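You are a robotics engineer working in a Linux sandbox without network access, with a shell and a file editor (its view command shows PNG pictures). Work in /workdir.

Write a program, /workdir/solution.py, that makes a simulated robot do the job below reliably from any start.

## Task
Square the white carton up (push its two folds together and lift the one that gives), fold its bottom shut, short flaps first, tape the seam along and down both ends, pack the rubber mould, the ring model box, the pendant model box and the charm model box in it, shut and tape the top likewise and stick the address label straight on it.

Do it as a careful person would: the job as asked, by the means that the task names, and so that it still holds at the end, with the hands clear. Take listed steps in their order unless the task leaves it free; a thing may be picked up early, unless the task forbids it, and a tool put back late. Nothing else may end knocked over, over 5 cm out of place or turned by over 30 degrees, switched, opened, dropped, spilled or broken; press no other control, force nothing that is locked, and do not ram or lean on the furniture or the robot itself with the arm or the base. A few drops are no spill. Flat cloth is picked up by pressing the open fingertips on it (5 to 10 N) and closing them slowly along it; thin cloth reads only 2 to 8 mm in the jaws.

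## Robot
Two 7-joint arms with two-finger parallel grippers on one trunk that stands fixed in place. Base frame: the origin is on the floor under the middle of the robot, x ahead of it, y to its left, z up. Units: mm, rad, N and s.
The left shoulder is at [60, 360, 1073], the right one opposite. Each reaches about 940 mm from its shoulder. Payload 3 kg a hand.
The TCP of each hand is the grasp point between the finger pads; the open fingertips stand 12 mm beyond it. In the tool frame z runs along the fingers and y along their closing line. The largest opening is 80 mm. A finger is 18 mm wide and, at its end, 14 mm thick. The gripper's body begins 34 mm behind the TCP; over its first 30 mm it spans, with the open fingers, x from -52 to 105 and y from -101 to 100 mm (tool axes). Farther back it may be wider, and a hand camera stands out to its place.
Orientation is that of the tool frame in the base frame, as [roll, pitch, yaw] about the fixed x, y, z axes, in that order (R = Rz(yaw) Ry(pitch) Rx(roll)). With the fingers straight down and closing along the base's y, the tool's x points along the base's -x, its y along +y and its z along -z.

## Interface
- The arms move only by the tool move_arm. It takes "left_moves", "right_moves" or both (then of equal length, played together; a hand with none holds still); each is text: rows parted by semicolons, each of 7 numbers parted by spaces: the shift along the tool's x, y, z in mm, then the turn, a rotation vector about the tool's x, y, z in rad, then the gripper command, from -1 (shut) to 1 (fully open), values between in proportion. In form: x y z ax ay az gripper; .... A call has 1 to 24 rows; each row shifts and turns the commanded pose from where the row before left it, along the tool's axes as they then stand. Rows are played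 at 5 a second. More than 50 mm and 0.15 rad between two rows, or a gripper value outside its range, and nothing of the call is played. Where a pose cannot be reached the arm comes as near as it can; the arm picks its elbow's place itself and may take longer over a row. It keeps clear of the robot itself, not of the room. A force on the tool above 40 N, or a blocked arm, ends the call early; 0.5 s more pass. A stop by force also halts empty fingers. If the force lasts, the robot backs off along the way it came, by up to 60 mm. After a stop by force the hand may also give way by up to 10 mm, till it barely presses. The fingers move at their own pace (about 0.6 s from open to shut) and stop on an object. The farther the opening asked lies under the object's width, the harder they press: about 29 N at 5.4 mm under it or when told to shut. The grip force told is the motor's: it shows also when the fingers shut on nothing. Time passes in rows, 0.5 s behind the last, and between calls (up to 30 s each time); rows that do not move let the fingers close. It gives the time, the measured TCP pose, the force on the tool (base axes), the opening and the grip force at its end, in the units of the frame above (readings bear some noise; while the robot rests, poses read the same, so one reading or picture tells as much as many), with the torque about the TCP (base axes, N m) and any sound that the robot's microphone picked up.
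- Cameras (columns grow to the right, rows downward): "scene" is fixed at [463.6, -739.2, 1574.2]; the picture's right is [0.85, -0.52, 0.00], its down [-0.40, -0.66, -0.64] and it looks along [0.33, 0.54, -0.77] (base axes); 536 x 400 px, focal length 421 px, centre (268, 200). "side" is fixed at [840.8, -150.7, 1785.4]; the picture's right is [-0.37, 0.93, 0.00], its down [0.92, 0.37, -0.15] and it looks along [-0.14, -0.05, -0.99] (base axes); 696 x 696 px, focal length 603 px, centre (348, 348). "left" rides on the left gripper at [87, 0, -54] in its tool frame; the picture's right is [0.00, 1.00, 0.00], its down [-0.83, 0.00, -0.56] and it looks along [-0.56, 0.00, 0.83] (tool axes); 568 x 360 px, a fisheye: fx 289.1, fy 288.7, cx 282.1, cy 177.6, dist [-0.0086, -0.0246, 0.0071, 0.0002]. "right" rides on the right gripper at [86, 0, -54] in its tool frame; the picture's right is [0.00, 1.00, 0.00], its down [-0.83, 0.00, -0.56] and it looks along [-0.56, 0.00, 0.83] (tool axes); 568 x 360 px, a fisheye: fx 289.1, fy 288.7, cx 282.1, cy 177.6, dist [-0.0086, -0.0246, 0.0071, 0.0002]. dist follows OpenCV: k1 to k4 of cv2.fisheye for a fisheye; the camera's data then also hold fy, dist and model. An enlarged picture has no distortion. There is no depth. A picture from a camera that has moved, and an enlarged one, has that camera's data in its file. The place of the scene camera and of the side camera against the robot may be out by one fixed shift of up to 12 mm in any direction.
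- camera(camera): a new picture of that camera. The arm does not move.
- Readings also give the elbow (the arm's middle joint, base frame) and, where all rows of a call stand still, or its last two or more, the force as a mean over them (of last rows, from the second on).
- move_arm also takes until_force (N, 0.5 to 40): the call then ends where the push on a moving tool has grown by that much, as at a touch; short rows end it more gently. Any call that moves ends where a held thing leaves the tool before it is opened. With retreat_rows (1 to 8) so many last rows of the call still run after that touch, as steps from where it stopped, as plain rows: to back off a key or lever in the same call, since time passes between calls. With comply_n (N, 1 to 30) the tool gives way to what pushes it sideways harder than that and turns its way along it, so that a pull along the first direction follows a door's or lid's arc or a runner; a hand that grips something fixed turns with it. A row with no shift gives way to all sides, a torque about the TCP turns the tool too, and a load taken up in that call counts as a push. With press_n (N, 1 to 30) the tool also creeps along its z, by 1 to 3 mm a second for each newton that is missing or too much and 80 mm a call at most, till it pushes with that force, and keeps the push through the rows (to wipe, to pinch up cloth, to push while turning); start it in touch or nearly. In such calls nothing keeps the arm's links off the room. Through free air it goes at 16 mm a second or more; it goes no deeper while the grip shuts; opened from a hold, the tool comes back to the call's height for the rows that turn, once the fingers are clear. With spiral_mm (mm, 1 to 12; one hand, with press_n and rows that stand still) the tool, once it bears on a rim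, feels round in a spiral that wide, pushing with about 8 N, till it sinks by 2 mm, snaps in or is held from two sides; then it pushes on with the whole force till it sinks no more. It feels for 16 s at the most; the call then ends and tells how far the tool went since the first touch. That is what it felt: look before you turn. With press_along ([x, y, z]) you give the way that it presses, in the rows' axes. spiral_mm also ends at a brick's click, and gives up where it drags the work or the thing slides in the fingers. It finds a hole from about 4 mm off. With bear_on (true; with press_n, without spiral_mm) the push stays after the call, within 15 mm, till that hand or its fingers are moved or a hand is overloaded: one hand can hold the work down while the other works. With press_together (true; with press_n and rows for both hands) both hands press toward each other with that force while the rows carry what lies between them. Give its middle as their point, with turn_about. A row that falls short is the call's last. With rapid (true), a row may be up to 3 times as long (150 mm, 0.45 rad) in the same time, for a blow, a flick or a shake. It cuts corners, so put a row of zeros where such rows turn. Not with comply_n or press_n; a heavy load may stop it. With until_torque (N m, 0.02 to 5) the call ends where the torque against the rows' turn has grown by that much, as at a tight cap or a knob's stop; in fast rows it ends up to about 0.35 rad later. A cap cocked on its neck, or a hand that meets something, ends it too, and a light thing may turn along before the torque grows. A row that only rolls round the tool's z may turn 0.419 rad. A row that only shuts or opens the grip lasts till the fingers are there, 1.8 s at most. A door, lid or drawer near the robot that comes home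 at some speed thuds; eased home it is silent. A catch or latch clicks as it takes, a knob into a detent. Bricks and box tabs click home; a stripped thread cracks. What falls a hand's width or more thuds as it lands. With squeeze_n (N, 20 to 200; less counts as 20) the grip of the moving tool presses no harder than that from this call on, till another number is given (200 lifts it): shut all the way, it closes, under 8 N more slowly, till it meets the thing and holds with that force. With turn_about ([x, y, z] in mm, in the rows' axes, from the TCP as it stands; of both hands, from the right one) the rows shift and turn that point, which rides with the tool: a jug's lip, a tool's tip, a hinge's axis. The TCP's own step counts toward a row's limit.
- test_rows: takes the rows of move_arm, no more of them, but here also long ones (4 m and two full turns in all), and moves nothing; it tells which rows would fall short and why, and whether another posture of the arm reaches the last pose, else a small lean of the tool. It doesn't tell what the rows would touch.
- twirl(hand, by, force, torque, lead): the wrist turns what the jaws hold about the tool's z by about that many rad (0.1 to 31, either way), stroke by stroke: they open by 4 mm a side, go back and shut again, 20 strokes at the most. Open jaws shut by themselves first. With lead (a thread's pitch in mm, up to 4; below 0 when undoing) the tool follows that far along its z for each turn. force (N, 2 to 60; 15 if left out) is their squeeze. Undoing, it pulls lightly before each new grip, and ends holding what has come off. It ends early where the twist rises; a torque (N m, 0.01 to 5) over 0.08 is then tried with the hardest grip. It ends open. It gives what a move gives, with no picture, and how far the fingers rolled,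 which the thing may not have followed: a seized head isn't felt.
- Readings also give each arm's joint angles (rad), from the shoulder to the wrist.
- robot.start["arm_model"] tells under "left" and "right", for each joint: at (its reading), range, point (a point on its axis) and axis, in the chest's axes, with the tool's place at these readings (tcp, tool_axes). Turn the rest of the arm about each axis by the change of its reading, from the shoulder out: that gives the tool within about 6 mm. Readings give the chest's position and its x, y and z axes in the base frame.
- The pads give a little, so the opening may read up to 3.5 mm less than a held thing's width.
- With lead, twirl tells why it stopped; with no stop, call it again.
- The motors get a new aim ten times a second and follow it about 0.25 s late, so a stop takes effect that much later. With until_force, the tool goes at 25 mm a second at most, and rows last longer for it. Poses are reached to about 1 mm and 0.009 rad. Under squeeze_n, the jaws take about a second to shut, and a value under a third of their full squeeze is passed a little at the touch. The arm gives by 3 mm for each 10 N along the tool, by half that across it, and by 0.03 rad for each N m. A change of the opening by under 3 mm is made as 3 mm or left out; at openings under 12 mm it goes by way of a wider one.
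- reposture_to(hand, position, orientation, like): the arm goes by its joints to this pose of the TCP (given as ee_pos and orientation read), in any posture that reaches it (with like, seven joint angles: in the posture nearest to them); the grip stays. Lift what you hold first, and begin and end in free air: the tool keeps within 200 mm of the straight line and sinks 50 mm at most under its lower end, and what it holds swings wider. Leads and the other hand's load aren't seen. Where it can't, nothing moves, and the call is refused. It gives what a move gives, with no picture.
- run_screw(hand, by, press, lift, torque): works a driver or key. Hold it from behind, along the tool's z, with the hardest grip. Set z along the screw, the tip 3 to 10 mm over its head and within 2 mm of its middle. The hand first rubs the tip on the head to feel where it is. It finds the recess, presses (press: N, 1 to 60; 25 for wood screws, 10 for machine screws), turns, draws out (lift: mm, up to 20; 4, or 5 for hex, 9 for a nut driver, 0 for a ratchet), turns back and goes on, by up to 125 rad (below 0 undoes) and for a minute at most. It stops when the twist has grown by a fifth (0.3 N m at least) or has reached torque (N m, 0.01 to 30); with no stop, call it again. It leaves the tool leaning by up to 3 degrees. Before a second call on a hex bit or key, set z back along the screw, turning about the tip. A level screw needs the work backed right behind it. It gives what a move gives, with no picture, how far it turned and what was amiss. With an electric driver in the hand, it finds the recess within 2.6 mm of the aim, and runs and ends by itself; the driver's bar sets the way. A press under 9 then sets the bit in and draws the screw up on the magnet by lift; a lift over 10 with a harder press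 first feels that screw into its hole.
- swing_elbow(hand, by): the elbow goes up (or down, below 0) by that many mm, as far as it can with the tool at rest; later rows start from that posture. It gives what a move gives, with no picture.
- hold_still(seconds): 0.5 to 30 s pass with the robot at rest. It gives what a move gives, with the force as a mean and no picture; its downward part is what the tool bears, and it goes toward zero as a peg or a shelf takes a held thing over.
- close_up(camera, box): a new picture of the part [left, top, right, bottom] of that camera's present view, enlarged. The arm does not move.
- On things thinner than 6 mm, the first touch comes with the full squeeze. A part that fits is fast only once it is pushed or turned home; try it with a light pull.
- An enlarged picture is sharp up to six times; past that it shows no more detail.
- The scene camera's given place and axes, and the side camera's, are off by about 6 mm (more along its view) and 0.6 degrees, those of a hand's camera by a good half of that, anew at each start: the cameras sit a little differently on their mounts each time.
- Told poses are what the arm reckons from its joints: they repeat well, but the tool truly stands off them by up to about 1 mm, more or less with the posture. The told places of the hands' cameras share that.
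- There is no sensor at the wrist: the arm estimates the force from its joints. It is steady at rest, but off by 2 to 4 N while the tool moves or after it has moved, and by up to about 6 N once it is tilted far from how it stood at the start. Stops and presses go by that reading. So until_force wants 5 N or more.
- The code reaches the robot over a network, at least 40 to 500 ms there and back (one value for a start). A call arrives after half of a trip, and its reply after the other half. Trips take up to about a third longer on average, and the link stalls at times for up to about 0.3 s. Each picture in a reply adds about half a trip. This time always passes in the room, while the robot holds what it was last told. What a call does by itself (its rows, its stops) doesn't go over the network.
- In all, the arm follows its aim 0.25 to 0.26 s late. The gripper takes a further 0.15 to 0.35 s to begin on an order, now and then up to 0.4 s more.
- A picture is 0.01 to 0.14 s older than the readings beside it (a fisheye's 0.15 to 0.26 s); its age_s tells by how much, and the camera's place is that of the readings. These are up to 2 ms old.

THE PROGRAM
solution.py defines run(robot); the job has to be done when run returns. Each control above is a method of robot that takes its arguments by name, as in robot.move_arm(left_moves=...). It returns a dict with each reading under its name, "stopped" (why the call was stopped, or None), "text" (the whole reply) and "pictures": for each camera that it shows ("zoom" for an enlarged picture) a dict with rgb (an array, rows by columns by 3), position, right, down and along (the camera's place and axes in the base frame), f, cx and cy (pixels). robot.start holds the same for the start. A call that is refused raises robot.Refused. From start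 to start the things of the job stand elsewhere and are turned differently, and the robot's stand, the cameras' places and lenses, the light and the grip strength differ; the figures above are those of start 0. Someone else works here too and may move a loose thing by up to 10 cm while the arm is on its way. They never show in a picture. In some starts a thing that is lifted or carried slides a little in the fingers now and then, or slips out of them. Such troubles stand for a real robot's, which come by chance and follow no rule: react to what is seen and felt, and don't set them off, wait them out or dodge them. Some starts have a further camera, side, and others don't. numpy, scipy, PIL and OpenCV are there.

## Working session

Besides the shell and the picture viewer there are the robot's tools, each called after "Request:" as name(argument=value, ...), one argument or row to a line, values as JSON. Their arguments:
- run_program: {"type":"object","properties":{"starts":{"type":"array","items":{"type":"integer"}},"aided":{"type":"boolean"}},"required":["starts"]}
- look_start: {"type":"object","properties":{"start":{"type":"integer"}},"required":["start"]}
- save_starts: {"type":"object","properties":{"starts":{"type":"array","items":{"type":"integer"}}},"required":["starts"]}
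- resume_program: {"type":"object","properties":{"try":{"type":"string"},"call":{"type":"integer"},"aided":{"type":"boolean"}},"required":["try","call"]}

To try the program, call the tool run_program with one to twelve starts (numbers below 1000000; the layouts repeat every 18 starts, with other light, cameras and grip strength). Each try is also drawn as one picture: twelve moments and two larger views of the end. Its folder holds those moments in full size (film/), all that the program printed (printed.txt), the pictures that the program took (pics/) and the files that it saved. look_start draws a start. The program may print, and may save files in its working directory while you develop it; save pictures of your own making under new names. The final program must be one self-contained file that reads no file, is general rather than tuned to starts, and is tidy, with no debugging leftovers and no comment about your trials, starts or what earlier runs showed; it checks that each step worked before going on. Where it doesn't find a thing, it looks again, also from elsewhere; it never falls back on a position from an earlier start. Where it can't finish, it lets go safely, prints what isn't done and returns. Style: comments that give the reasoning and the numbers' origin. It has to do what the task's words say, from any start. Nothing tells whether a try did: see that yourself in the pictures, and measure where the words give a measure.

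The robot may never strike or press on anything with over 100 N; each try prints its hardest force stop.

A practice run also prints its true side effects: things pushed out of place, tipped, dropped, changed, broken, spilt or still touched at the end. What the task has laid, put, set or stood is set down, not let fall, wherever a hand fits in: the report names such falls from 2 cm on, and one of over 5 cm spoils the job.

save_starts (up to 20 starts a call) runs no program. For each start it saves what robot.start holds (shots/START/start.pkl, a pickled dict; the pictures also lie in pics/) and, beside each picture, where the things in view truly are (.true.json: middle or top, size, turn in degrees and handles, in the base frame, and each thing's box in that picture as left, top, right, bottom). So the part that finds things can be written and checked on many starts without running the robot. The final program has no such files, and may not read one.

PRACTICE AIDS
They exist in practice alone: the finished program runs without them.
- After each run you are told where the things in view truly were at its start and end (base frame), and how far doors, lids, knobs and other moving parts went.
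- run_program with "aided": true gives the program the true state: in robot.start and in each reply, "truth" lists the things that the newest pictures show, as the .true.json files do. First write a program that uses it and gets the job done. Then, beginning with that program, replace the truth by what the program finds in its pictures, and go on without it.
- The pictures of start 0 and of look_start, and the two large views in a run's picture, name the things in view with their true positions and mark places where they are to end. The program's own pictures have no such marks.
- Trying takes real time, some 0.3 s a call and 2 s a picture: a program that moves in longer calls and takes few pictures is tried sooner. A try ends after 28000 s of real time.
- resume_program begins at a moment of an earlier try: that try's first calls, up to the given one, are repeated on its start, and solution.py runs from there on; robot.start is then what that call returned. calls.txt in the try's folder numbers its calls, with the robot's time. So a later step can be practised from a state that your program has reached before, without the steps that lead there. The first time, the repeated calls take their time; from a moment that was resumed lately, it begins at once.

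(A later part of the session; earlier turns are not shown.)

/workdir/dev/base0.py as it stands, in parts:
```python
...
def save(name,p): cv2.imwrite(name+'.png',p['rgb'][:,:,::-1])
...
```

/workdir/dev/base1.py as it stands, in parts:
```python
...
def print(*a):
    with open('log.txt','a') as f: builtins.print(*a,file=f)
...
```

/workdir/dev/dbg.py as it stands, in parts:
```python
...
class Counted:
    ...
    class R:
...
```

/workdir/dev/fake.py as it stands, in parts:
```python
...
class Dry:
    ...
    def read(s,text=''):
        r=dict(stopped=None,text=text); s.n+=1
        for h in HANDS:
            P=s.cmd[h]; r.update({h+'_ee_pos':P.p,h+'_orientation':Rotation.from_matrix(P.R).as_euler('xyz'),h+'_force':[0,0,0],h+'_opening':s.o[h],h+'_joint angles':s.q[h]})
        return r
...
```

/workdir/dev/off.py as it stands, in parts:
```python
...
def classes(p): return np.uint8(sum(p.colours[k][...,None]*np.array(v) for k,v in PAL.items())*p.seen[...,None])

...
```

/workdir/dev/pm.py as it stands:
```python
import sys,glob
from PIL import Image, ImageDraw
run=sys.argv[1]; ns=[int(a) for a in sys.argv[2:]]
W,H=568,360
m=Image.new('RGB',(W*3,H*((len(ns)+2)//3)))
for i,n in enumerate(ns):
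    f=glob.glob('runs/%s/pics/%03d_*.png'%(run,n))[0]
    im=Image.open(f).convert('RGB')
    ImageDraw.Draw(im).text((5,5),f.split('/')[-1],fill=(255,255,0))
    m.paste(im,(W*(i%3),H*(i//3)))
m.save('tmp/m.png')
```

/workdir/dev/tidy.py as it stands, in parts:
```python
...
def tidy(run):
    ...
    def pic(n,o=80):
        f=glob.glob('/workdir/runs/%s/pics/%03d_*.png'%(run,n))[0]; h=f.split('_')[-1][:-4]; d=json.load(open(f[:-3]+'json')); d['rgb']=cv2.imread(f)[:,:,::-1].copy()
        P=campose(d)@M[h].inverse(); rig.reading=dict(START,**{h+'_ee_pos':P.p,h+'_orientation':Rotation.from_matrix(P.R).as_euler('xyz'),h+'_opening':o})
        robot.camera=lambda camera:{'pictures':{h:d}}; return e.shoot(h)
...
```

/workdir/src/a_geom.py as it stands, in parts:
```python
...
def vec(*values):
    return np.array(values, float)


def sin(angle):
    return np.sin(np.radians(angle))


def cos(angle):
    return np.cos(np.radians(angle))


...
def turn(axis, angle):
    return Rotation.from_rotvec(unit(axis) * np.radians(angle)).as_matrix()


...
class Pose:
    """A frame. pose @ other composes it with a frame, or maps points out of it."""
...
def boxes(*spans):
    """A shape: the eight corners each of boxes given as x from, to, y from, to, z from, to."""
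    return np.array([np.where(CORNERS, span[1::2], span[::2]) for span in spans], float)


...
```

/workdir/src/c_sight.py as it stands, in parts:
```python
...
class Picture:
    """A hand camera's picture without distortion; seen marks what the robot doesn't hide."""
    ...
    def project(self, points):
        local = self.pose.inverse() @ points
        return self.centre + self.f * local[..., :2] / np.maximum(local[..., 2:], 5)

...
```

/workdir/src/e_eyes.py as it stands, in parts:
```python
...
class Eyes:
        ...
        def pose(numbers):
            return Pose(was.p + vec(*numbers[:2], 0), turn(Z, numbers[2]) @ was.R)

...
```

```bash
cd /workdir && cat src/b_arm.py; cat src/a_geom.py
```

```text
# ---------------------------------------------------------------- the arms

# The gripper as balls in its tool frame, from its stated outline: palm, the palm's corners,
# the block on its back, camera, guiding grip, wrist, and the fingers half open.
HAND_BALLS = np.array(
    [(0, y, -68, 32) for y in (-70, -35, 0, 35, 70)]
    + [(0, y, z, 19) for y in (-86, 86) for z in (-51, -88)]
    + [(-36, 0, -58, 24), (92, 0, -63, 21), (-42, 42, -135, 25)]
    + [(0, 0, z, 48) for z in (-125, -165, -205, -250)]
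    + [(0, y, z, 10) for y in (-35, 35) for z in (2, -20)], float)
OPEN_HAND = np.vstack([HAND_BALLS[:-4], [(0, y * k, z, 10) for y, z in ((46, 4), (54, -20)) for k in (-1, 1)]])


def room_for(poses):
    """What a hand and its wrist take up at some poses, with a margin, as boxes."""
    return [pose @ boxes((-85, 85, -85, 85, -340, -40))[0] for pose in poses]


class Arm:
    """Kinematics of one arm, for many postures at once.

    The robot follows rows with the least joint motion, so a path is only as good as the
    posture it starts in. This model plays paths through in advance to choose that posture.
    """

    def __init__(self, start, hand):
        model = start["arm_model"][hand]
        chest = Pose(start["chest position"], np.array(start["chest axes"]).T)
        self.zero = np.array(model["at"])
        self.low, self.high = np.array(model["range"]).T
        self.points = chest @ np.array(model["point"])
        self.axes = unit(np.array(model["axis"]) @ chest.R.T)
        self.cross = np.array([np.cross(np.eye(3), axis) for axis in self.axes])
        tool_axes = Rotation.from_matrix(np.array(model["tool_axes"]).T).as_matrix()
        self.tool = chest @ Pose(model["tcp"], tool_axes)
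        self.shoulder = self.points[1]
        self.side = np.sign(self.shoulder[1])
        self.refused = []       # postures that the robot would not take

    def forward(self, q):
        """Tool place and axes, joint points and joint axes for postures q (n, 7)."""
        R, shift = np.tile(np.eye(3), (len(q), 1, 1)), np.zeros((len(q), 3))
        points, joint_axes = np.empty((2, len(q), 7, 3))
        for i, cross in enumerate(self.cross):
            points[:, i], joint_axes[:, i] = R @ self.points[i] + shift, R @ self.axes[i]
            a = (q[:, i] - self.zero[i])[:, None, None]
            R = R @ (np.eye(3) + np.sin(a) * cross + (1 - np.cos(a)) * (cross @ cross))
            shift = points[:, i] - R @ self.points[i]
        return R @ self.tool.p + shift, R @ self.tool.R, points, joint_axes

    def follow(self, q, p, R, steps, stops=True):
        """Moves postures to tool poses by damped least squares; gives them with their ease.

        Ease is the least room, in rad or the like, before anything limits the arm.
        With stops, a joint halts 0.1 rad short of its end and the others take over.
        """
        free = np.ones(q.shape, bool)
        for _ in range(steps):
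            at, turned, points, joint_axes = self.forward(q)
            # Metres and rad, with a rad of the tool counted as 0.3 m.
            error = np.hstack([(p - at) / 1000, 0.3 * rotvec(R @ turned.transpose(0, 2, 1))])
            J = np.dstack([np.cross(joint_axes, at[:, None] - points) / 1000, 0.3 * joint_axes])
            J *= free[:, :, None]
            square = J.transpose(0, 2, 1) @ J + 1e-5 * np.eye(6)
            change = (J @ np.linalg.solve(square, error[:, :, None]))[:, :, 0]
            q = q + change * 0.4 / np.maximum(np.abs(change).max(1, keepdims=True), 0.4)
            if stops:
                free &= (q > self.low + 0.1) & (q < self.high - 0.1)
                q = np.clip(q, self.low + 0.1, self.high - 0.1)
        elbow = points[:, 3] - self.shoulder
        housing = points[:, 5] - 80 * self.side * joint_axes[:, 5] - self.shoulder
        room = np.column_stack([
            np.minimum(q - self.low, self.high - q),
            np.maximum(q[:, 3] - 0.47, 0) ** 2 - 0.01,            # reach to spare, in 100 mm
            8 * np.sqrt(np.linalg.eigvalsh(square)[:, 0]) - 0.1,  # singular postures
            (elbow[:, 2] + 170) / 300,                            # elbow near the table
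            (elbow[:, 1] * self.side + 240) / 300,                # elbow near the other arm
            (norm(housing) - 215) / 60,                           # wrist near the shoulder
            np.where(norm(error) > 0.003, -1, 1), *[norm(q - each) - 0.3 for each in self.refused]])
        return q, room.min(1)

    def balls(self, q, load=None):
        """Hand, load, wrist housing, forearm and upper arm as balls, for postures q.

        The housing reaches 125 mm along the sixth joint's axis, toward the other arm.
        """
        p, R, points, joint_axes = self.forward(q)
        held = HAND_BALLS if load is None else np.vstack([HAND_BALLS, load])
        housing = points[:, 5:6] - self.side * joint_axes[:, 5:6] * vec(-20, 30, 80)[:, None]
        links = np.hstack([np.linspace(points[:, 5], points[:, 3], 6, axis=1)[:, 1:],
                           np.linspace(points[:, 2], points[:, 1], 4, axis=1)])
        return np.hstack([carried(p, R, held), np.insert(housing, 3, 49, axis=2), np.insert(links, 3, 60, axis=2)])

    def play(self, q, p, R, blocks, work):
        """Plays paths (one for each posture) through; gives the least ease along each.

        A gap of 50 mm between forearm and room counts as much as a rad at a joint.
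        work is a further obstacle, given in the frame of each path's start.
        """
        ease = np.full(len(q), 1.0)
        for i in range(p.shape[1]):
            q, now = self.follow(q, p[:, i], R[:, i], 4)
            forearm = self.balls(q)[:, -12:-4]
            gap = clearance(forearm, blocks)
            forearm[..., :3] = (forearm[..., :3] - p[:, :1]) @ R[:, 0]
            gap = np.minimum(gap, clearance(forearm, work))
            ease = np.minimum(ease, np.minimum(now, gap / 50))
        return ease

    def postures(self, paths, blocks, tries, like=None, work=()):
        """For each of several equally long paths, the best starting posture and its ease."""
        seeds = np.random.default_rng(0).uniform(
            [-1.5, -0.8, -1.5, 1, -2.5, 0, -3.4], [1.5, 1.4, 1.5, 2.8, 2.5, 3, 1.9], (tries, 7))
        if like is not None:
            seeds[0] = like
        p = np.repeat([[pose.p for pose in path] for path in paths], tries, axis=0)
        R = np.repeat([[pose.R for pose in path] for path in paths], tries, axis=0)
        q = self.follow(np.tile(seeds, (len(paths), 1)), p[:, 0], R[:, 0], 18, False)[0]
        middle = (self.low + self.high) / 2
        q, ease = self.follow(middle + wrap(q - middle, 2 * np.pi), p[:, 0], R[:, 0], 4)
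        fit = ease > 0
        if fit.any():
            ease[fit] = self.play(q[fit], p[fit], R[fit], blocks, work)
        # Past 0.45 more ease buys nothing, so the shorter way there decides.
        score = ease if like is None else np.minimum(ease, 0.45) - 0.02 * norm(q - like)
        best = score.reshape(-1, tries).argmax(1) + tries * np.arange(len(paths))
        return q[best], ease[best]


class Rig:
    """The two arms, commanded by poses in the base frame."""

    def __init__(self, robot):
        self.robot = robot
        self.arms = {hand: Arm(robot.start, hand) for hand in HANDS}
        # The plate that the arms stand on, and their columns up to the shoulders.
        self.trunk = np.vstack([boxes((-300, 100, -400, 400, -900, -333), (-75, 75, -75, 75, -333, 0)) + arm.shoulder
                                for arm in self.arms.values()])
        self.reading = robot.start
        # Rows count from the commanded pose, which under load is not the measured one.
        self.aim = {hand: self.pose(hand) for hand in HANDS}
        self.jaws = {hand: self.opening(hand) for hand in HANDS}
        self.load = {hand: None for hand in HANDS}
        self.room = {}
        self.sounds = []

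    def pose(self, hand):
        R = Rotation.from_euler("xyz", self.reading[hand + "_orientation"]).as_matrix()
        return Pose(self.reading[hand + "_ee_pos"], R)

    def force(self, hand):
        return vec(*self.reading[hand + "_force"])

    def opening(self, hand):
        return self.reading[hand + "_opening"]

    def joints(self, hand):
        return vec(*self.reading[hand + "_joint angles"])

    def obstacles(self, *ignored):
        return [box for name, shape in self.room.items() if name not in ignored for box in shape]

    def note(self, reading):
        self.reading = reading
        if reading.get("heard"):
            self.sounds.append(str(reading["heard"]))

    def heard(self, sound):
        return any(sound in each for each in self.sounds)

    def row(self, hand, pose):
        change = self.aim[hand].inverse() @ pose
        self.aim[hand] = pose
        numbers = [*change.p, *rotvec(change.R), np.clip(self.jaws[hand] / 40 - 1, -1, 1)]
        return " ".join("%.4f" % number for number in numbers)

    def move(self, paths, step=40, angle=0.14, rest=0, **options):
        """Plays each hand's list of poses, together, at so many mm and rad a row.

        Tells whether a touch that was asked for (until_force) ended it.
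        """
        fine = subdivide([[self.aim[hand]] + path for hand, path in paths.items()], step, angle)
        fine = [path[1:] + path[-1:] * rest for path in fine]
        for first in range(0, len(fine[0]), 24):
            rows = {hand + "_moves": ";".join(self.row(hand, pose) for pose in path[first:first + 24])
                    for hand, path in zip(paths, fine)}
            self.note(self.robot.move_arm(**rows, **options))
            stop = self.reading["stopped"]
            short = [hand for hand in paths if hand + " hand out of" in self.reading["text"]]
            # A stop leaves both hands at their measured poses.
            for hand in (HANDS if stop else short):
                self.aim[hand] = self.pose(hand)
            if stop and "until_force" in options:
                return True
            if stop or short:
                raise Trouble(stop or "the %s arm did not reach its pose" % short[0])
        return False

    def go(self, hand, path, **options):
        return self.move({hand: path if isinstance(path, list) else [path]}, **options)

    def shift(self, hand, by, **options):
        return self.go(hand, self.aim[hand] + by, **options)

    def touch(self, hand, by, force=6):
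        """Moves by at most so much, until the hand meets something; gives where it did."""
        if not self.shift(hand, by, step=2, until_force=force):
            raise Trouble("the %s hand did not feel what it went for" % hand)
        return self.pose(hand)

    def bear(self, hand, force, along=-Z, most=20):
        """Presses on, by so many mm at most, till the push has grown by about that force; gives the shift.

        The arm gives 0.35 mm or more for each newton, so these steps don't overshoot.
        """
        start, idle = self.aim[hand].p, self.force(hand)
        while norm(self.aim[hand].p - start) < most:
            missing = force + (self.force(hand) - idle) @ along
            if missing < 0.2 * force:
                return self.aim[hand].p - start
            self.shift(hand, 0.35 * missing * along, step=2.5)
        raise Trouble("the %s hand found nothing to bear on" % hand)

    def grip(self, hand, opening, **options):
        """Jaws that snap onto a hard thing may jolt the arm into a stop, so they get a second go."""
        if opening != self.jaws[hand]:
            self.jaws[hand], pose = opening, self.aim[hand]
            try:
                self.go(hand, pose, **options)
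            except Trouble:
                self.go(hand, pose, **options)

    def other_arm(self, hand):
        other = OTHER[hand]
        return self.arms[other].balls(self.joints(other)[None], self.load[other])

    def gaps(self, hand, q):
        """For postures q, the least room to spare; the robot wants 50 mm between its arms."""
        mine, theirs = self.arms[hand].balls(q, self.load[hand]), self.other_arm(hand)

        def between(a, b):
            a, b = a[:, :, None], b[:, None]
            return (norm(a[..., :3] - b[..., :3]) - a[..., 3] - b[..., 3]).min((1, 2))

        return np.min([clearance(mine, self.obstacles()), between(mine, theirs) - 50,
                       between(mine[:, :-12], mine[:, -4:]) - 20, clearance(mine[:, :-12], self.trunk)], axis=0)

    def routes(self, hand, goal):
        """Joint paths to a posture, straight or by way of one other, best first."""
        arm, here = self.arms[hand], self.joints(hand)
        wanted = min(50, self.gaps(hand, np.array([here, goal])).min() - 5)
        spread = np.linspace(0, 0.9, 120)[:, None] * np.random.default_rng(0).normal(size=(120, 7))
        vias = np.clip((here + goal) / 2 + spread, arm.low + 0.1, arm.high - 0.1)
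        ways = np.hstack([np.linspace(here, vias, 16, axis=1), np.linspace(vias, goal, 16, axis=1)])
        found = []
        for i in range(len(ways)) if self.load[hand] is None else np.argsort(self.hazard(hand, ways)):
            gap, route = self.gaps(hand, ways[i]).min(), [here, vias[i], goal] if i else [here, goal]
            if gap >= wanted and vias[i, 3] > 0.7:
                yield route
            found.append((gap, route))
        gap, route = max(found, key=lambda each: each[0])
        if gap > min(15, wanted):
            yield route

    def hazard(self, hand, ways):
        """A load is best carried low, over the bench and not far: each way's length times the drop below it."""
        p, R = self.arms[hand].forward(ways.reshape(-1, 7))[:2]
        middle = (p + R @ self.load[hand][:, :3].mean(0)).reshape(len(ways), -1, 3)
        bench = self.room["bench"][0]
        drop = middle[..., 2] - bench[:, 2].max() * (middle[..., 0] > bench[:, 0].min() + 40)
        return (norm(np.diff(middle, axis=1)) * drop[:, 1:]).sum(1)

    def travel(self, hand, *paths, beside=()):
        """Goes through free air to the start of a path, in the posture that suits the path.

        Of several paths, the earlier the better, it takes one that comes easy; gives that path.
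        The posture leaves room for the other hand at the poses beside.
        """
        here = self.joints(hand)
        q, ease = self.arms[hand].postures(subdivide(paths, 25, 0.08), self.obstacles() + room_for(beside),
                                           max(24, 96 // len(paths)), here)
        ease = np.minimum(ease, self.gaps(hand, q) / 100)
        if ease.max() <= 0:
            raise Trouble("the %s arm cannot reach its work" % hand)
        score = np.minimum(ease, 0.3) - 0.02 * norm(q - here) - np.linspace(0, 0.2, len(paths))
        best = np.where(ease > 0, score, -np.inf).argmax()
        self.assume(hand, q[best])
        self.go(hand, paths[best][0])
        return paths[best]

    def assume(self, hand, goal):
        for _ in range(4):
            for route in self.routes(hand, goal):
                # The robot plans long joint moves by itself, in wide swings; hops of at most
                # 0.8 rad go straight, so they stay on the route that was checked.
                hops = [q for a, b in zip(route, route[1:])
                        for q in np.linspace(a, b, int(np.abs(b - a).max() / 0.8) + 2)[1:]]
                done = 0
                while done < len(hops) and self.hop(hand, hops[done]):
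                    done += 1
                if done == len(hops):
                    return
                if done:
                    break
        self.arms[hand].refused.append(goal)
        raise Trouble("the %s arm found no free way" % hand)

    def hop(self, hand, q):
        p, R = self.arms[hand].forward(q[None])[:2]
        try:
            self.note(self.robot.reposture_to(
                hand=hand, position=p[0].tolist(), like=q.tolist(),
                orientation=Rotation.from_matrix(R[0]).as_euler("xyz").tolist()))
        except self.robot.Refused:
            return False
        self.aim[hand] = self.pose(hand)
        if self.reading["stopped"]:
            raise Trouble(self.reading["stopped"])
        return True

    def park(self, hand):
        """Takes a hand up and aside, out of the other's way and view."""
        aside = Pose(vec(420, self.arms[hand].side * 500 - 120, 1180), lean(X, 0))
        if norm(self.aim[hand].p - aside.p) > 10:
            self.travel(hand, [aside])


"""Sets up a flat carton, packs four things in it, tapes it shut and labels it.

Only the hand cameras are used. They are calibrated against each other and a touch on the
bench, and things are found by fitting their edges. Every hand path is given in the frame of
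the thing worked on. As the bench is small and the paths are long, a model of the arms chooses
a place for the carton before each piece of work, and goods that lie there are set aside.
Each step checks its result, and is tried again from what is seen if it failed.

The sizes, colours and stiffnesses below are those of the things themselves; those of the
hands, cameras and arms are from the robot's description.
"""

from contextlib import suppress
from copy import copy

import cv2
import numpy as np
from scipy.ndimage import gaussian_filter1d
from scipy.optimize import least_squares
from scipy.spatial.transform import Rotation
from scipy.special import expit, softmax

X, Y, Z = np.eye(3)
HANDS = ("left", "right")
OTHER = {"left": "right", "right": "left"}


class Trouble(Exception):
    """A step did not do what it should."""


# ---------------------------------------------------------------- geometry
# Lengths are in mm and angles in degrees; only joint angles are in rad.

def vec(*values):
    return np.array(values, float)


def sin(angle):
    return np.sin(np.radians(angle))


def cos(angle):
    return np.cos(np.radians(angle))


def norm(v):
    return np.linalg.norm(v, axis=-1)


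def unit(v):
    return v / (norm(v)[..., None] + 1e-12)


def heading(v):
    return np.degrees(np.arctan2(v[1], v[0]))


def wrap(angle, period=360):
    return (angle + period / 2) % period - period / 2


def turn(axis, angle):
    return Rotation.from_rotvec(unit(axis) * np.radians(angle)).as_matrix()


def rotvec(R):
    return Rotation.from_matrix(R).as_rotvec()


def axes(z, y):
    """Tool axes with the fingers along z and their closing line along y."""
    return np.column_stack([np.cross(y, z), y, z])


def lean(toward, tilt):
    """Fingers down, then tilted toward a level direction, closing across it.

    The hand camera trails; a negative tilt with the opposite direction puts it ahead.
    """
    return axes(toward * sin(tilt) - Z * cos(tilt), np.cross(Z, toward))


class Pose:
    """A frame. pose @ other composes it with a frame, or maps points out of it."""

    def __init__(self, p, R=np.eye(3)):
        self.p, self.R = np.asarray(p, float), R

    def __matmul__(self, other):
        if isinstance(other, Pose):
            return Pose(self @ other.p, self.R @ other.R)
        if isinstance(other, list):
            return [self @ each for each in other]
        return other @ self.R.T + self.p

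    def __add__(self, shift):
        return Pose(self.p + shift, self.R)

    def back(self, distance):
        """The same pose drawn back along its own z."""
        return self + -distance * self.R[:, 2]

    def inverse(self):
        return Pose(-self.p @ self.R, self.R.T)

    def gap(self, other):
        """Distance (mm) and turn (rad) to another pose."""
        return vec(norm(other.p - self.p), norm(rotvec(self.R.T @ other.R)))

    def toward(self, other, share):
        part = Rotation.from_rotvec(share * rotvec(self.R.T @ other.R)).as_matrix()
        return Pose(self.p + share * (other.p - self.p), self.R @ part)

    @property
    def yaw(self):
        return heading(self.R[:, 0])


def spot(x, y, z, yaw=0.0):
    """The frame of a thing that stands upright."""
    return Pose(vec(x, y, z), turn(Z, yaw))


def stacked(poses):
    return np.array([pose.p for pose in poses]), np.array([pose.R for pose in poses])


def subdivide(paths, step, angle):
    """Cuts paths of equal length into equally many steps of at most so many mm and rad."""
    fine = [path[:1] for path in paths]
    for i in range(1, len(paths[0])):
        count = int(max(max(path[i - 1].gap(path[i]) / (step, angle)) for path in paths)) + 1
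        for path, out in zip(paths, fine):
            out += [path[i - 1].toward(path[i], (k + 1) / count) for k in range(count)]
    return fine


CORNERS = np.array([(x, y, z) for x in (0, 1) for y in (0, 1) for z in (0, 1)])
EDGES = np.array([(a, a | bit) for a in range(8) for bit in (1, 2, 4) if not a & bit])


def boxes(*spans):
    """A shape: the eight corners each of boxes given as x from, to, y from, to, z from, to."""
    return np.array([np.where(CORNERS, span[1::2], span[::2]) for span in spans], float)


def brick(length, width, height):
    return boxes((-length / 2, length / 2, -width / 2, width / 2, 0, height))


def disc(radius):
    """A twelve-sided plate, as six strips across it."""
    return np.vstack([spot(0, 0, -1, yaw) @ brick(2 * radius, 0.536 * radius, 1) for yaw in range(0, 180, 30)])


def wire(z, *corners):
    """A level line through some corners (x, y), as boxes of next to no width."""
    return np.vstack([spot(*a, z, heading(b - a)) @ boxes((0, norm(b - a), 0, 0.4, 0, 0.4))
                      for a, b in zip(vec(*corners), vec(*corners[1:]))])


def filled(shape):
    """A shape as balls (centre and radius) of no size, at most 35 mm apart."""
    points = []
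    for corners in shape:
        sides = corners[[4, 2, 1]] - corners[0]
        shares = np.meshgrid(*[np.linspace(0, 1, int(side / 35) + 2) for side in norm(sides)])
        points.append(corners[0] + np.reshape(shares, (3, -1)).T @ sides)
    return np.insert(np.vstack(points), 3, 0, axis=1)


def clearance(balls, shape):
    """Least gap between balls (..., n, 4) and the boxes of a shape."""
    least = np.full(balls.shape[:-2], 1e3)
    for corners in shape:
        sides = corners[[4, 2, 1]] - corners[0]
        beyond = np.abs((balls[..., :3] - corners.mean(0)) @ unit(sides).T) - norm(sides) / 2
        away = norm(np.maximum(beyond, 0)) + np.minimum(beyond.max(-1), 0)
        least = np.minimum(least, (away - balls[..., 3]).min(-1, initial=1e3))
    return least


def distances(points, shape):
    return clearance(np.insert(points, 3, 0, axis=-1)[..., None, :], shape)


def carried(p, R, balls):
    """Balls given in a frame, for each of several places (p, R) of that frame."""
    centres = balls[:, :3] @ np.swapaxes(R, -1, -2) + p[..., None, :]
    return np.concatenate([centres, np.broadcast_to(balls[:, 3:], centres.shape[:-1] + (1,))], -1)
```

```bash
cd /workdir && for s in 12 5 1 16; do echo $s $(ls runs/118_start$s/pics/*.png | sed -E 's/.*\///; s/.png//' | grep -E "right|left" | tr '\n' ' ' | cut -c1-900); done; head -c 1500 runs/118_start12/calls.txt
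```

```text
12 000_left 000_right 006_left 011_left 015_left 021_left 029_right 033_right 039_right 044_right 056_right 078_right 083_right 087_right 091_right 096_right 100_right 105_right 110_right 131_right 134_right 140_right 146_right 150_right 156_right 160_right 178_right 182_right 187_right 193_right 197_right 202_right 207_right 213_left 218_left 222_left 226_left 242_right 245_right 251_right 259_right 264_right 269_right 273_right 280_left 284_left 288_left 293_left 310_right 313_right 319_right 327_right 331_right 337_right 341_right 346_right 349_right 355_right 360_right 364_right 369_right 374_right 380_left 384_left 388_left 392_left 402_right 407_right 413_right 417_right 421_right 425_right 429_right 432_right 437_right 442_right 446_right 451_right 455_right 472_right 475_right 480_right 486_right 490_right 495_right 499_right 505_left 509_left 513_left 518_left 522_right 525_right 5
5 000_left 000_right 006_left 011_left 015_left 021_left 029_right 033_right 039_right 044_right 056_right 079_right 084_right 090_right 094_right 099_right 104_right 108_right 113_right 117_right 124_left 129_left 133_left 137_left 142_right 145_right 150_right 158_right 162_right 168_right 172_right 177_right 180_right 184_right 196_right 200_right
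1 000_left 000_right 006_left 011_left 016_left 022_left 030_right 035_right 041_right 046_right 058_right 080_right 086_right 091_right 098_right 105_right 109_right 112_right 115_right 125_right 131_right 138_right 142_right
16 000_left 000_right 006_left 010_left 015_left 021_left 028_right 033_right 039_right 044_right 056_right 078_right 084_right 088_right 106_right 110_right 115_right 121_right 125_right 130_right 134_right 139_right 157_right 161_right 164_right 171_right 186_right 196_right 217_right 222_right 227_right 231_right 236_right 240_right 247_left 251_left 255_left 260_left 269_right 273_right 278_right 282_right 286_right 290_right 297_left 302_left 306_left 311_left
1 2.4 s reposture_to
2 4.0 s move_arm
3 5.4 s reposture_to
4 6.2 s move_arm
5 6.4 s camera
6 8.3 s reposture_to
7 10.1 s reposture_to
8 10.9 s move_arm
9 11.1 s camera
10 12.8 s reposture_to
11 14.5 s reposture_to
12 15.3 s move_arm
13 15.4 s camera
14 17.2 s reposture_to
15 18.9 s reposture_to
16 20.7 s reposture_to
17 21.5 s move_arm
18 21.6 s camera
19 23.4 s reposture_to
20 25.1 s reposture_to
21 25.9 s move_arm
22 28.4 s reposture_to
23 30.0 s move_arm
24 30.1 s camera
25 32.0 s reposture_to
26 33.7 s reposture_to
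27 34.6 s move_arm
28 34.7 s camera
29 36.4 s reposture_to
30 38.0 s reposture_to
31 39.7 s reposture_to
32 40.5 s move_arm
33 40.7 s camera
34 42.6 s reposture_to
35 44.4 s reposture_to
36 45.3 s move_arm
37 45.4 s camera
38 61.5 s reposture_to
39 63.0 s reposture_to
40 63.9 s move_arm
41 68.8 s move_arm
42 70.2 s move_arm
43 74.5 s move_arm
44 76.4 s reposture_to
45 77.3 s move_arm
46 77.4 s camera
47 79.5 s move_arm
48 81.6 s move_arm
49 83.2 s move_arm
50 85.2 s move_arm
51 87.2 s reposture_to
52 89.0 s reposture_to
53 90.6 s reposture_to
54 92.2 s move_arm
55 93.7 s move_arm
56 95.3 s move_arm
57 95.4 s camera
58 95.6 s close_up
59 98.3 s hold_still
60 99.7 s move_arm
61 102.4 s reposture_to
62 104.3 s reposture_to
63 105.2 s move_arm
64 105.4 s camera
65 111.2 s move_arm
66 114.0 s reposture_to
67 115.6 s move_arm
68 115.7 s camera
69 121.8 s reposture_to
70 122.6 s move_arm
71 122.8 s camera
72 128.8 s reposture_to
73 129.6 s move_arm
74 129.9 s camera
7
```

```bash
cd /workdir && python3 dev/pm.py 118_start12 78 83 87 && cp tmp/m.png tmp/m1.png && python3 dev/pm.py 118_start5 79 84 90 && cp tmp/m.png tmp/m2.png && python3 dev/pm.py 118_start1 80 86 91 && cp tmp/m.png tmp/m3.png && python3 dev/pm.py 118_start16 78 84 222 && python3 -c "
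from PIL import Image
m=Image.new('RGB',(568*3,360*4))
for i,f in enumerate(['m1','m2','m3','m']): m.paste(Image.open('tmp/%s.png'%f),(0,360*i))
m.save('tmp/m.png')"
```

```text
(no output)
```

View /workdir/tmp/m.png

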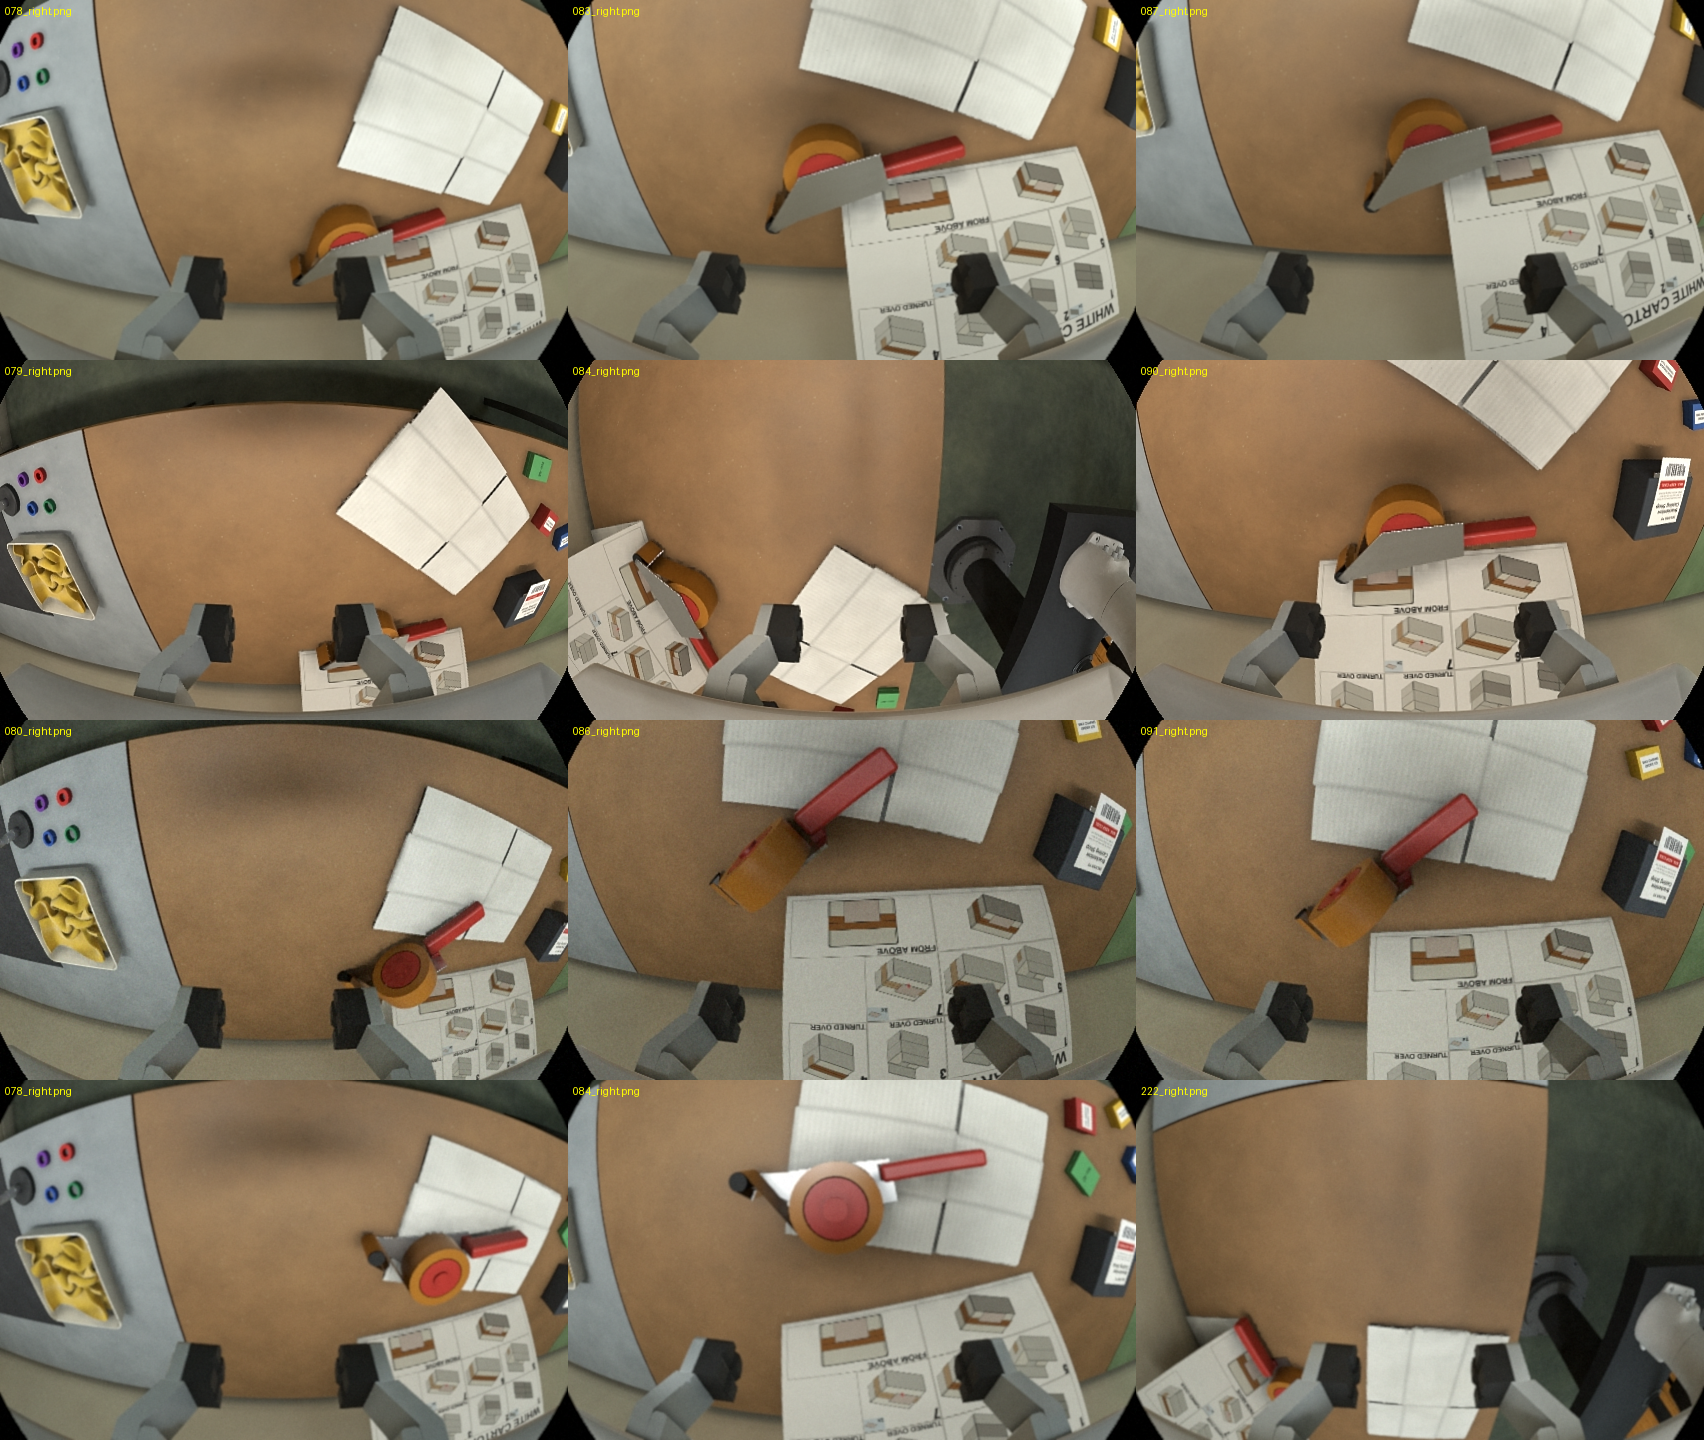

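```bash
cd /workdir
cat dev/off.py | head -30; cat > dev/gunset.py <<'E'
"""caches pictures of fallen guns with their true handle, yaw and tilt"""
exec(open('/workdir/dev/tidy.py').read())
SETS=[('118_start12',78,460,(865,-320,761),-73,176),('118_start5',79,185,(898,-198,769),-87,180),('118_start1',80,92,(734,-350,768),-51,90),
('118_start1',120,150,(738,-348,768),-48,90),('118_start16',78,90,(642,-214,783),-77,2),('118_start16',217,320,(941,-342,769),103,0),
('118_start15',78,90,(935,-163,765),-99,173),('118_start9',78,92,(618,-263,769),-82,0)]
out=[]
for run,a,b,h,yaw,tilt in SETS:
    e=tidy(run); ns=sorted({int(f.split('/')[-1].split('_')[0]) for f in glob.glob('/workdir/runs/%s/pics/*_right.png'%run)}); ns=[n for n in ns if a<=n<=b][:14]
    out.append(dict(run=run,ns=ns,truth=(h,yaw,tilt),room=e.rig.room,top=e.top,pics=[{k:((v.p,v.R) if isinstance(v,Pose) else v) for k,v in vars(e.pic(n)).items() if k!='shade'} for n in ns])); print(run,ns)
pickle.dump(out,open('/workdir/tmp/gunset.pkl','wb'))
E
time python3 dev/gunset.py; ls -la tmp/gunset.pkl; df -h /workdir | tail -1
```

```text
import glob,pickle,time
exec(''.join(open(f).read() for f in sorted(glob.glob('/workdir/src/*.py'))))
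np.set_printoptions(suppress=True,linewidth=200,precision=2)
START=pickle.load(open('/workdir/shots/13/start.pkl','rb'))
ARMS={h:Arm(START,h) for h in HANDS}
TABLE=boxes((365,1200,-1500,1500,0,740))[0]
def rate(h,paths,tries=48,blocks=None):
    return ARMS[h].postures(subdivide(paths,50,.2),blocks or [TABLE],tries)
SURV=(0,2,3,5,6,7,9,10,12,14)
def truth(s):
    import json
    T={t['name']:t for f in glob.glob(f'/workdir/shots/{s%18}/pics/*.true.json') for t in json.load(open(f))['things']}
    if s%18==7: T['white carton']=dict(centre=[744,-300,742],yaw=-127)
    return T
PAL={'bench':(40,70,110),'white':(255,255,255),'dark':(60,60,60),'green':(0,200,0),'red':(0,0,255),'blue':(255,60,0),'amber':(0,200,255)}
def classes(p): return np.uint8(sum(p.colours[k][...,None]*np.array(v) for k,v in PAL.items())*p.seen[...,None])

class Fake:
    class Refused(Exception): pass
    def __init__(s): s.start=START
def replay(f):
    """runs Eyes.survey on saved pictures"""
    D=pickle.load(open(f,'rb')); robot=Fake(); rig=Rig(robot); eyes=Eyes(rig); T={}
    def look_round(h):
        out=[]
        for d in D:
            if d['hand']==h:
                rig.reading=d['reading']; robot.camera=lambda camera:{'pictures':{h:d}}; out.append(eyes.shoot(h)); T.update({t['name']:t for t in d['truth'] or []})
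        return out
    eyes.look_round=look_round; rig.park=rig.shift=lambda *a,**k:0; rig.travel=lambda h,*p:p[0]; rig.touch=lambda *a:Pose(vec(0,0,752.5))
118_start12 [78, 83, 87, 91, 96, 100, 105, 110, 131, 134, 140, 146, 150, 156]
118_start5 [79, 84, 90, 94, 99, 104, 108, 113, 117, 142, 145, 150, 158, 162]
118_start1 [80, 86, 91]
118_start1 [125, 131, 138, 142]
118_start16 [78, 84, 88]
118_start16 [217, 222, 227, 231, 236, 240, 269, 273, 278, 282, 286, 290]
118_start15 [80, 85, 89]
118_start9 [80, 87]
-rw-r--r-- 1 agent agent 362285823 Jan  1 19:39 tmp/gunset.pkl
/dev/vda        252G  8.8G   73G  11% /
real	1m57.355s
user	2m2.174s
sys	0m3.900s
```

```bash
cd /workdir && cat > dev/paint.py <<'E'
exec(open('/workdir/dev/off.py').read())
D=pickle.load(open('tmp/gunset.pkl','rb'))
def mk(d):
    p=Picture.__new__(Picture); vars(p).update({k:(Pose(*v) if isinstance(v,tuple) else v) for k,v in d.items()}); return p
for d in D: d['pics']=[mk(p) for p in d['pics']]
def drum(radius,*heights): return np.array([vec(121+radius*cos(a),26.5+radius*sin(a),z) for a in range(0,360,20) for z in heights])
PARTS=[("red",boxes((-64,64,-10.5,10.5,14,44))[0]),("grey",np.array([vec(x,y,1) for x,y in ((230,-28),(150,41),(46,40),(46,-15),(226,-40))])),
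       ("red",drum(35.7,4)),("amber",drum(55,5,53)),("red",drum(35.7,54))]
def true(d):
    h,yaw,tilt=d['truth']; R=turn(Z,yaw)@turn(X,tilt); return Pose(vec(*h)-R@vec(-7,0,29),R)
def overlay(p,pose):
    im=p.rgb[:,:,::-1].copy()
    for c,pts in PARTS: cv2.polylines(im,[cv2.convexHull(np.int32(p.project(pose@pts)*16))],True,(0,255,0),1,cv2.LINE_AA,4)
    c=np.int32(p.project(pose@vec(90,0,29))); c=np.clip(c,140,(700,420)); cl=np.uint8(classes(p)/255)
    return np.vstack([cv2.resize(x[c[1]-100:c[1]+100,c[0]-140:c[0]+140],None,fx=1.4,fy=1.4) for x in (im,cl)])
if __name__=='__main__' and 'NOMAIN' not in globals():
    o=[overlay(D[i]['pics'][k],true(D[i])) for i,k in ((0,1),(1,2),(2,0),(2,1),(4,0),(4,1),(6,1),(7,1))]
    cv2.imwrite('tmp/m.png',np.vstack([np.hstack(o[:4]),np.hstack(o[4:])]))
E
python3 dev/paint.py
```

```text
(no output)
```

View /workdir/tmp/m.png

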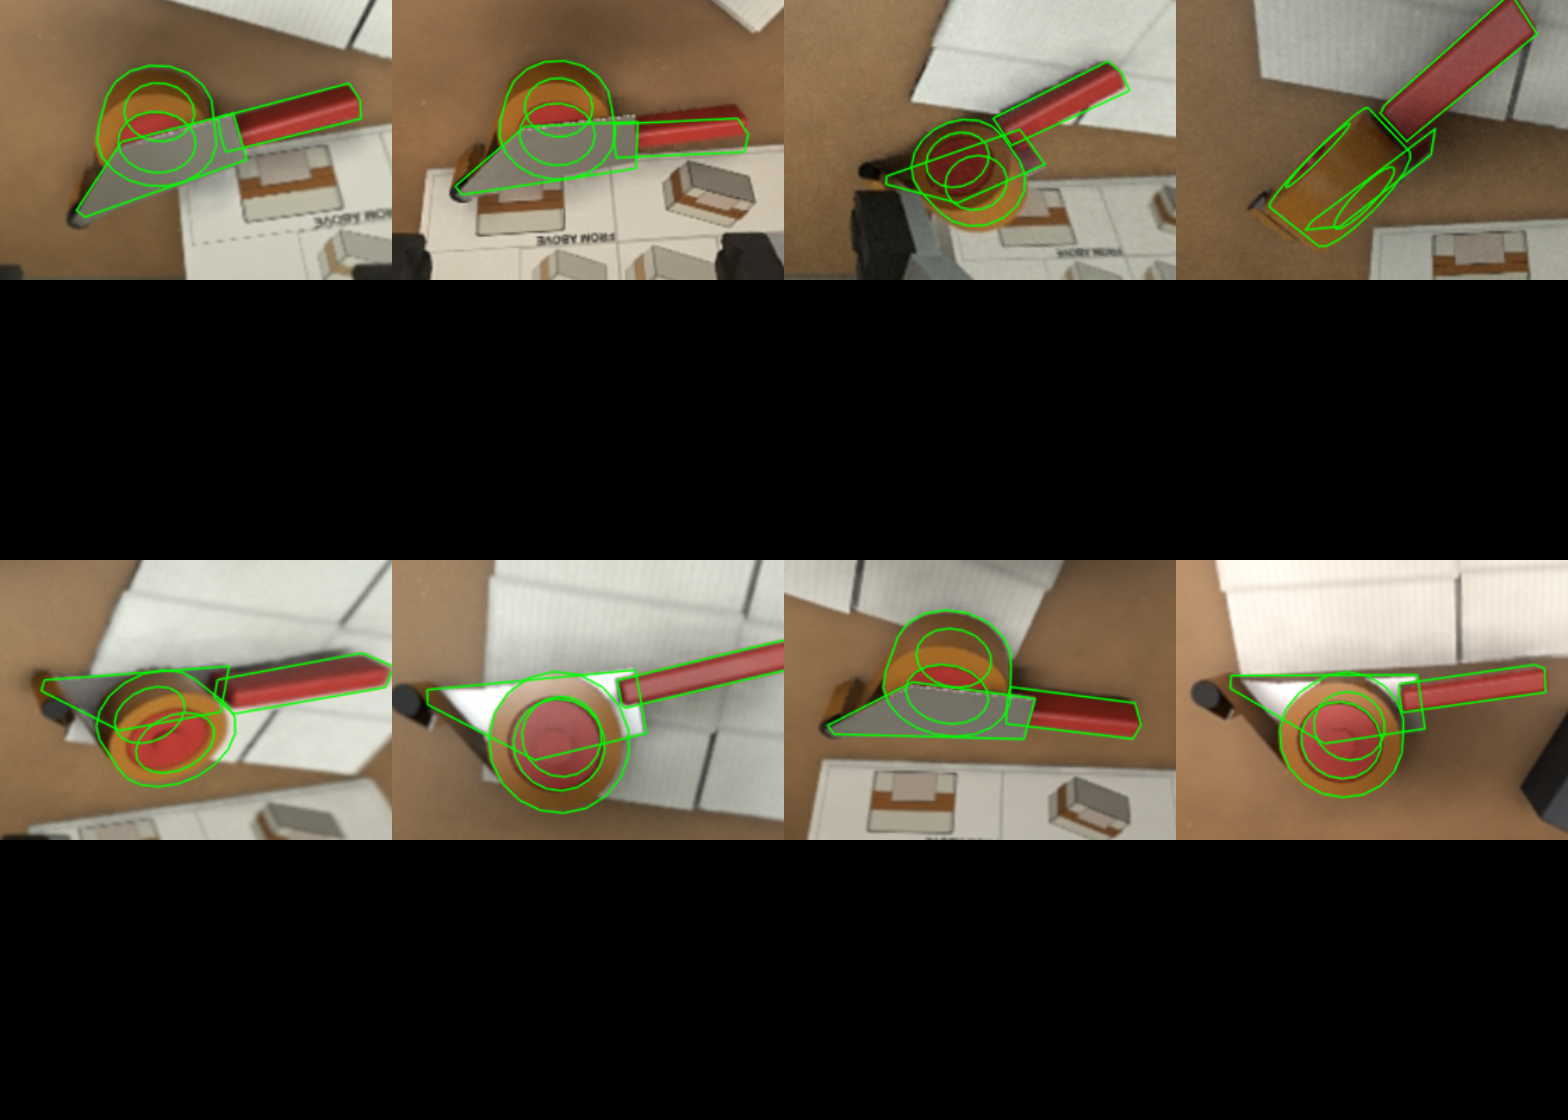

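```bash
cd /workdir && python3 - <<'P'
s=open('dev/paint.py').read()
s=s.replace("cl=np.uint8(classes(p)/255)","cl=np.uint8(sum(p.colours[k][...,None]/255*np.array(v) for k,v in PAL.items())*p.seen[...,None])").replace("fx=1.4,fy=1.4","fx=1.2,fy=1.2")
open('dev/paint.py','w').write(s)
P
python3 dev/paint.py
```

```text
(no output)
```

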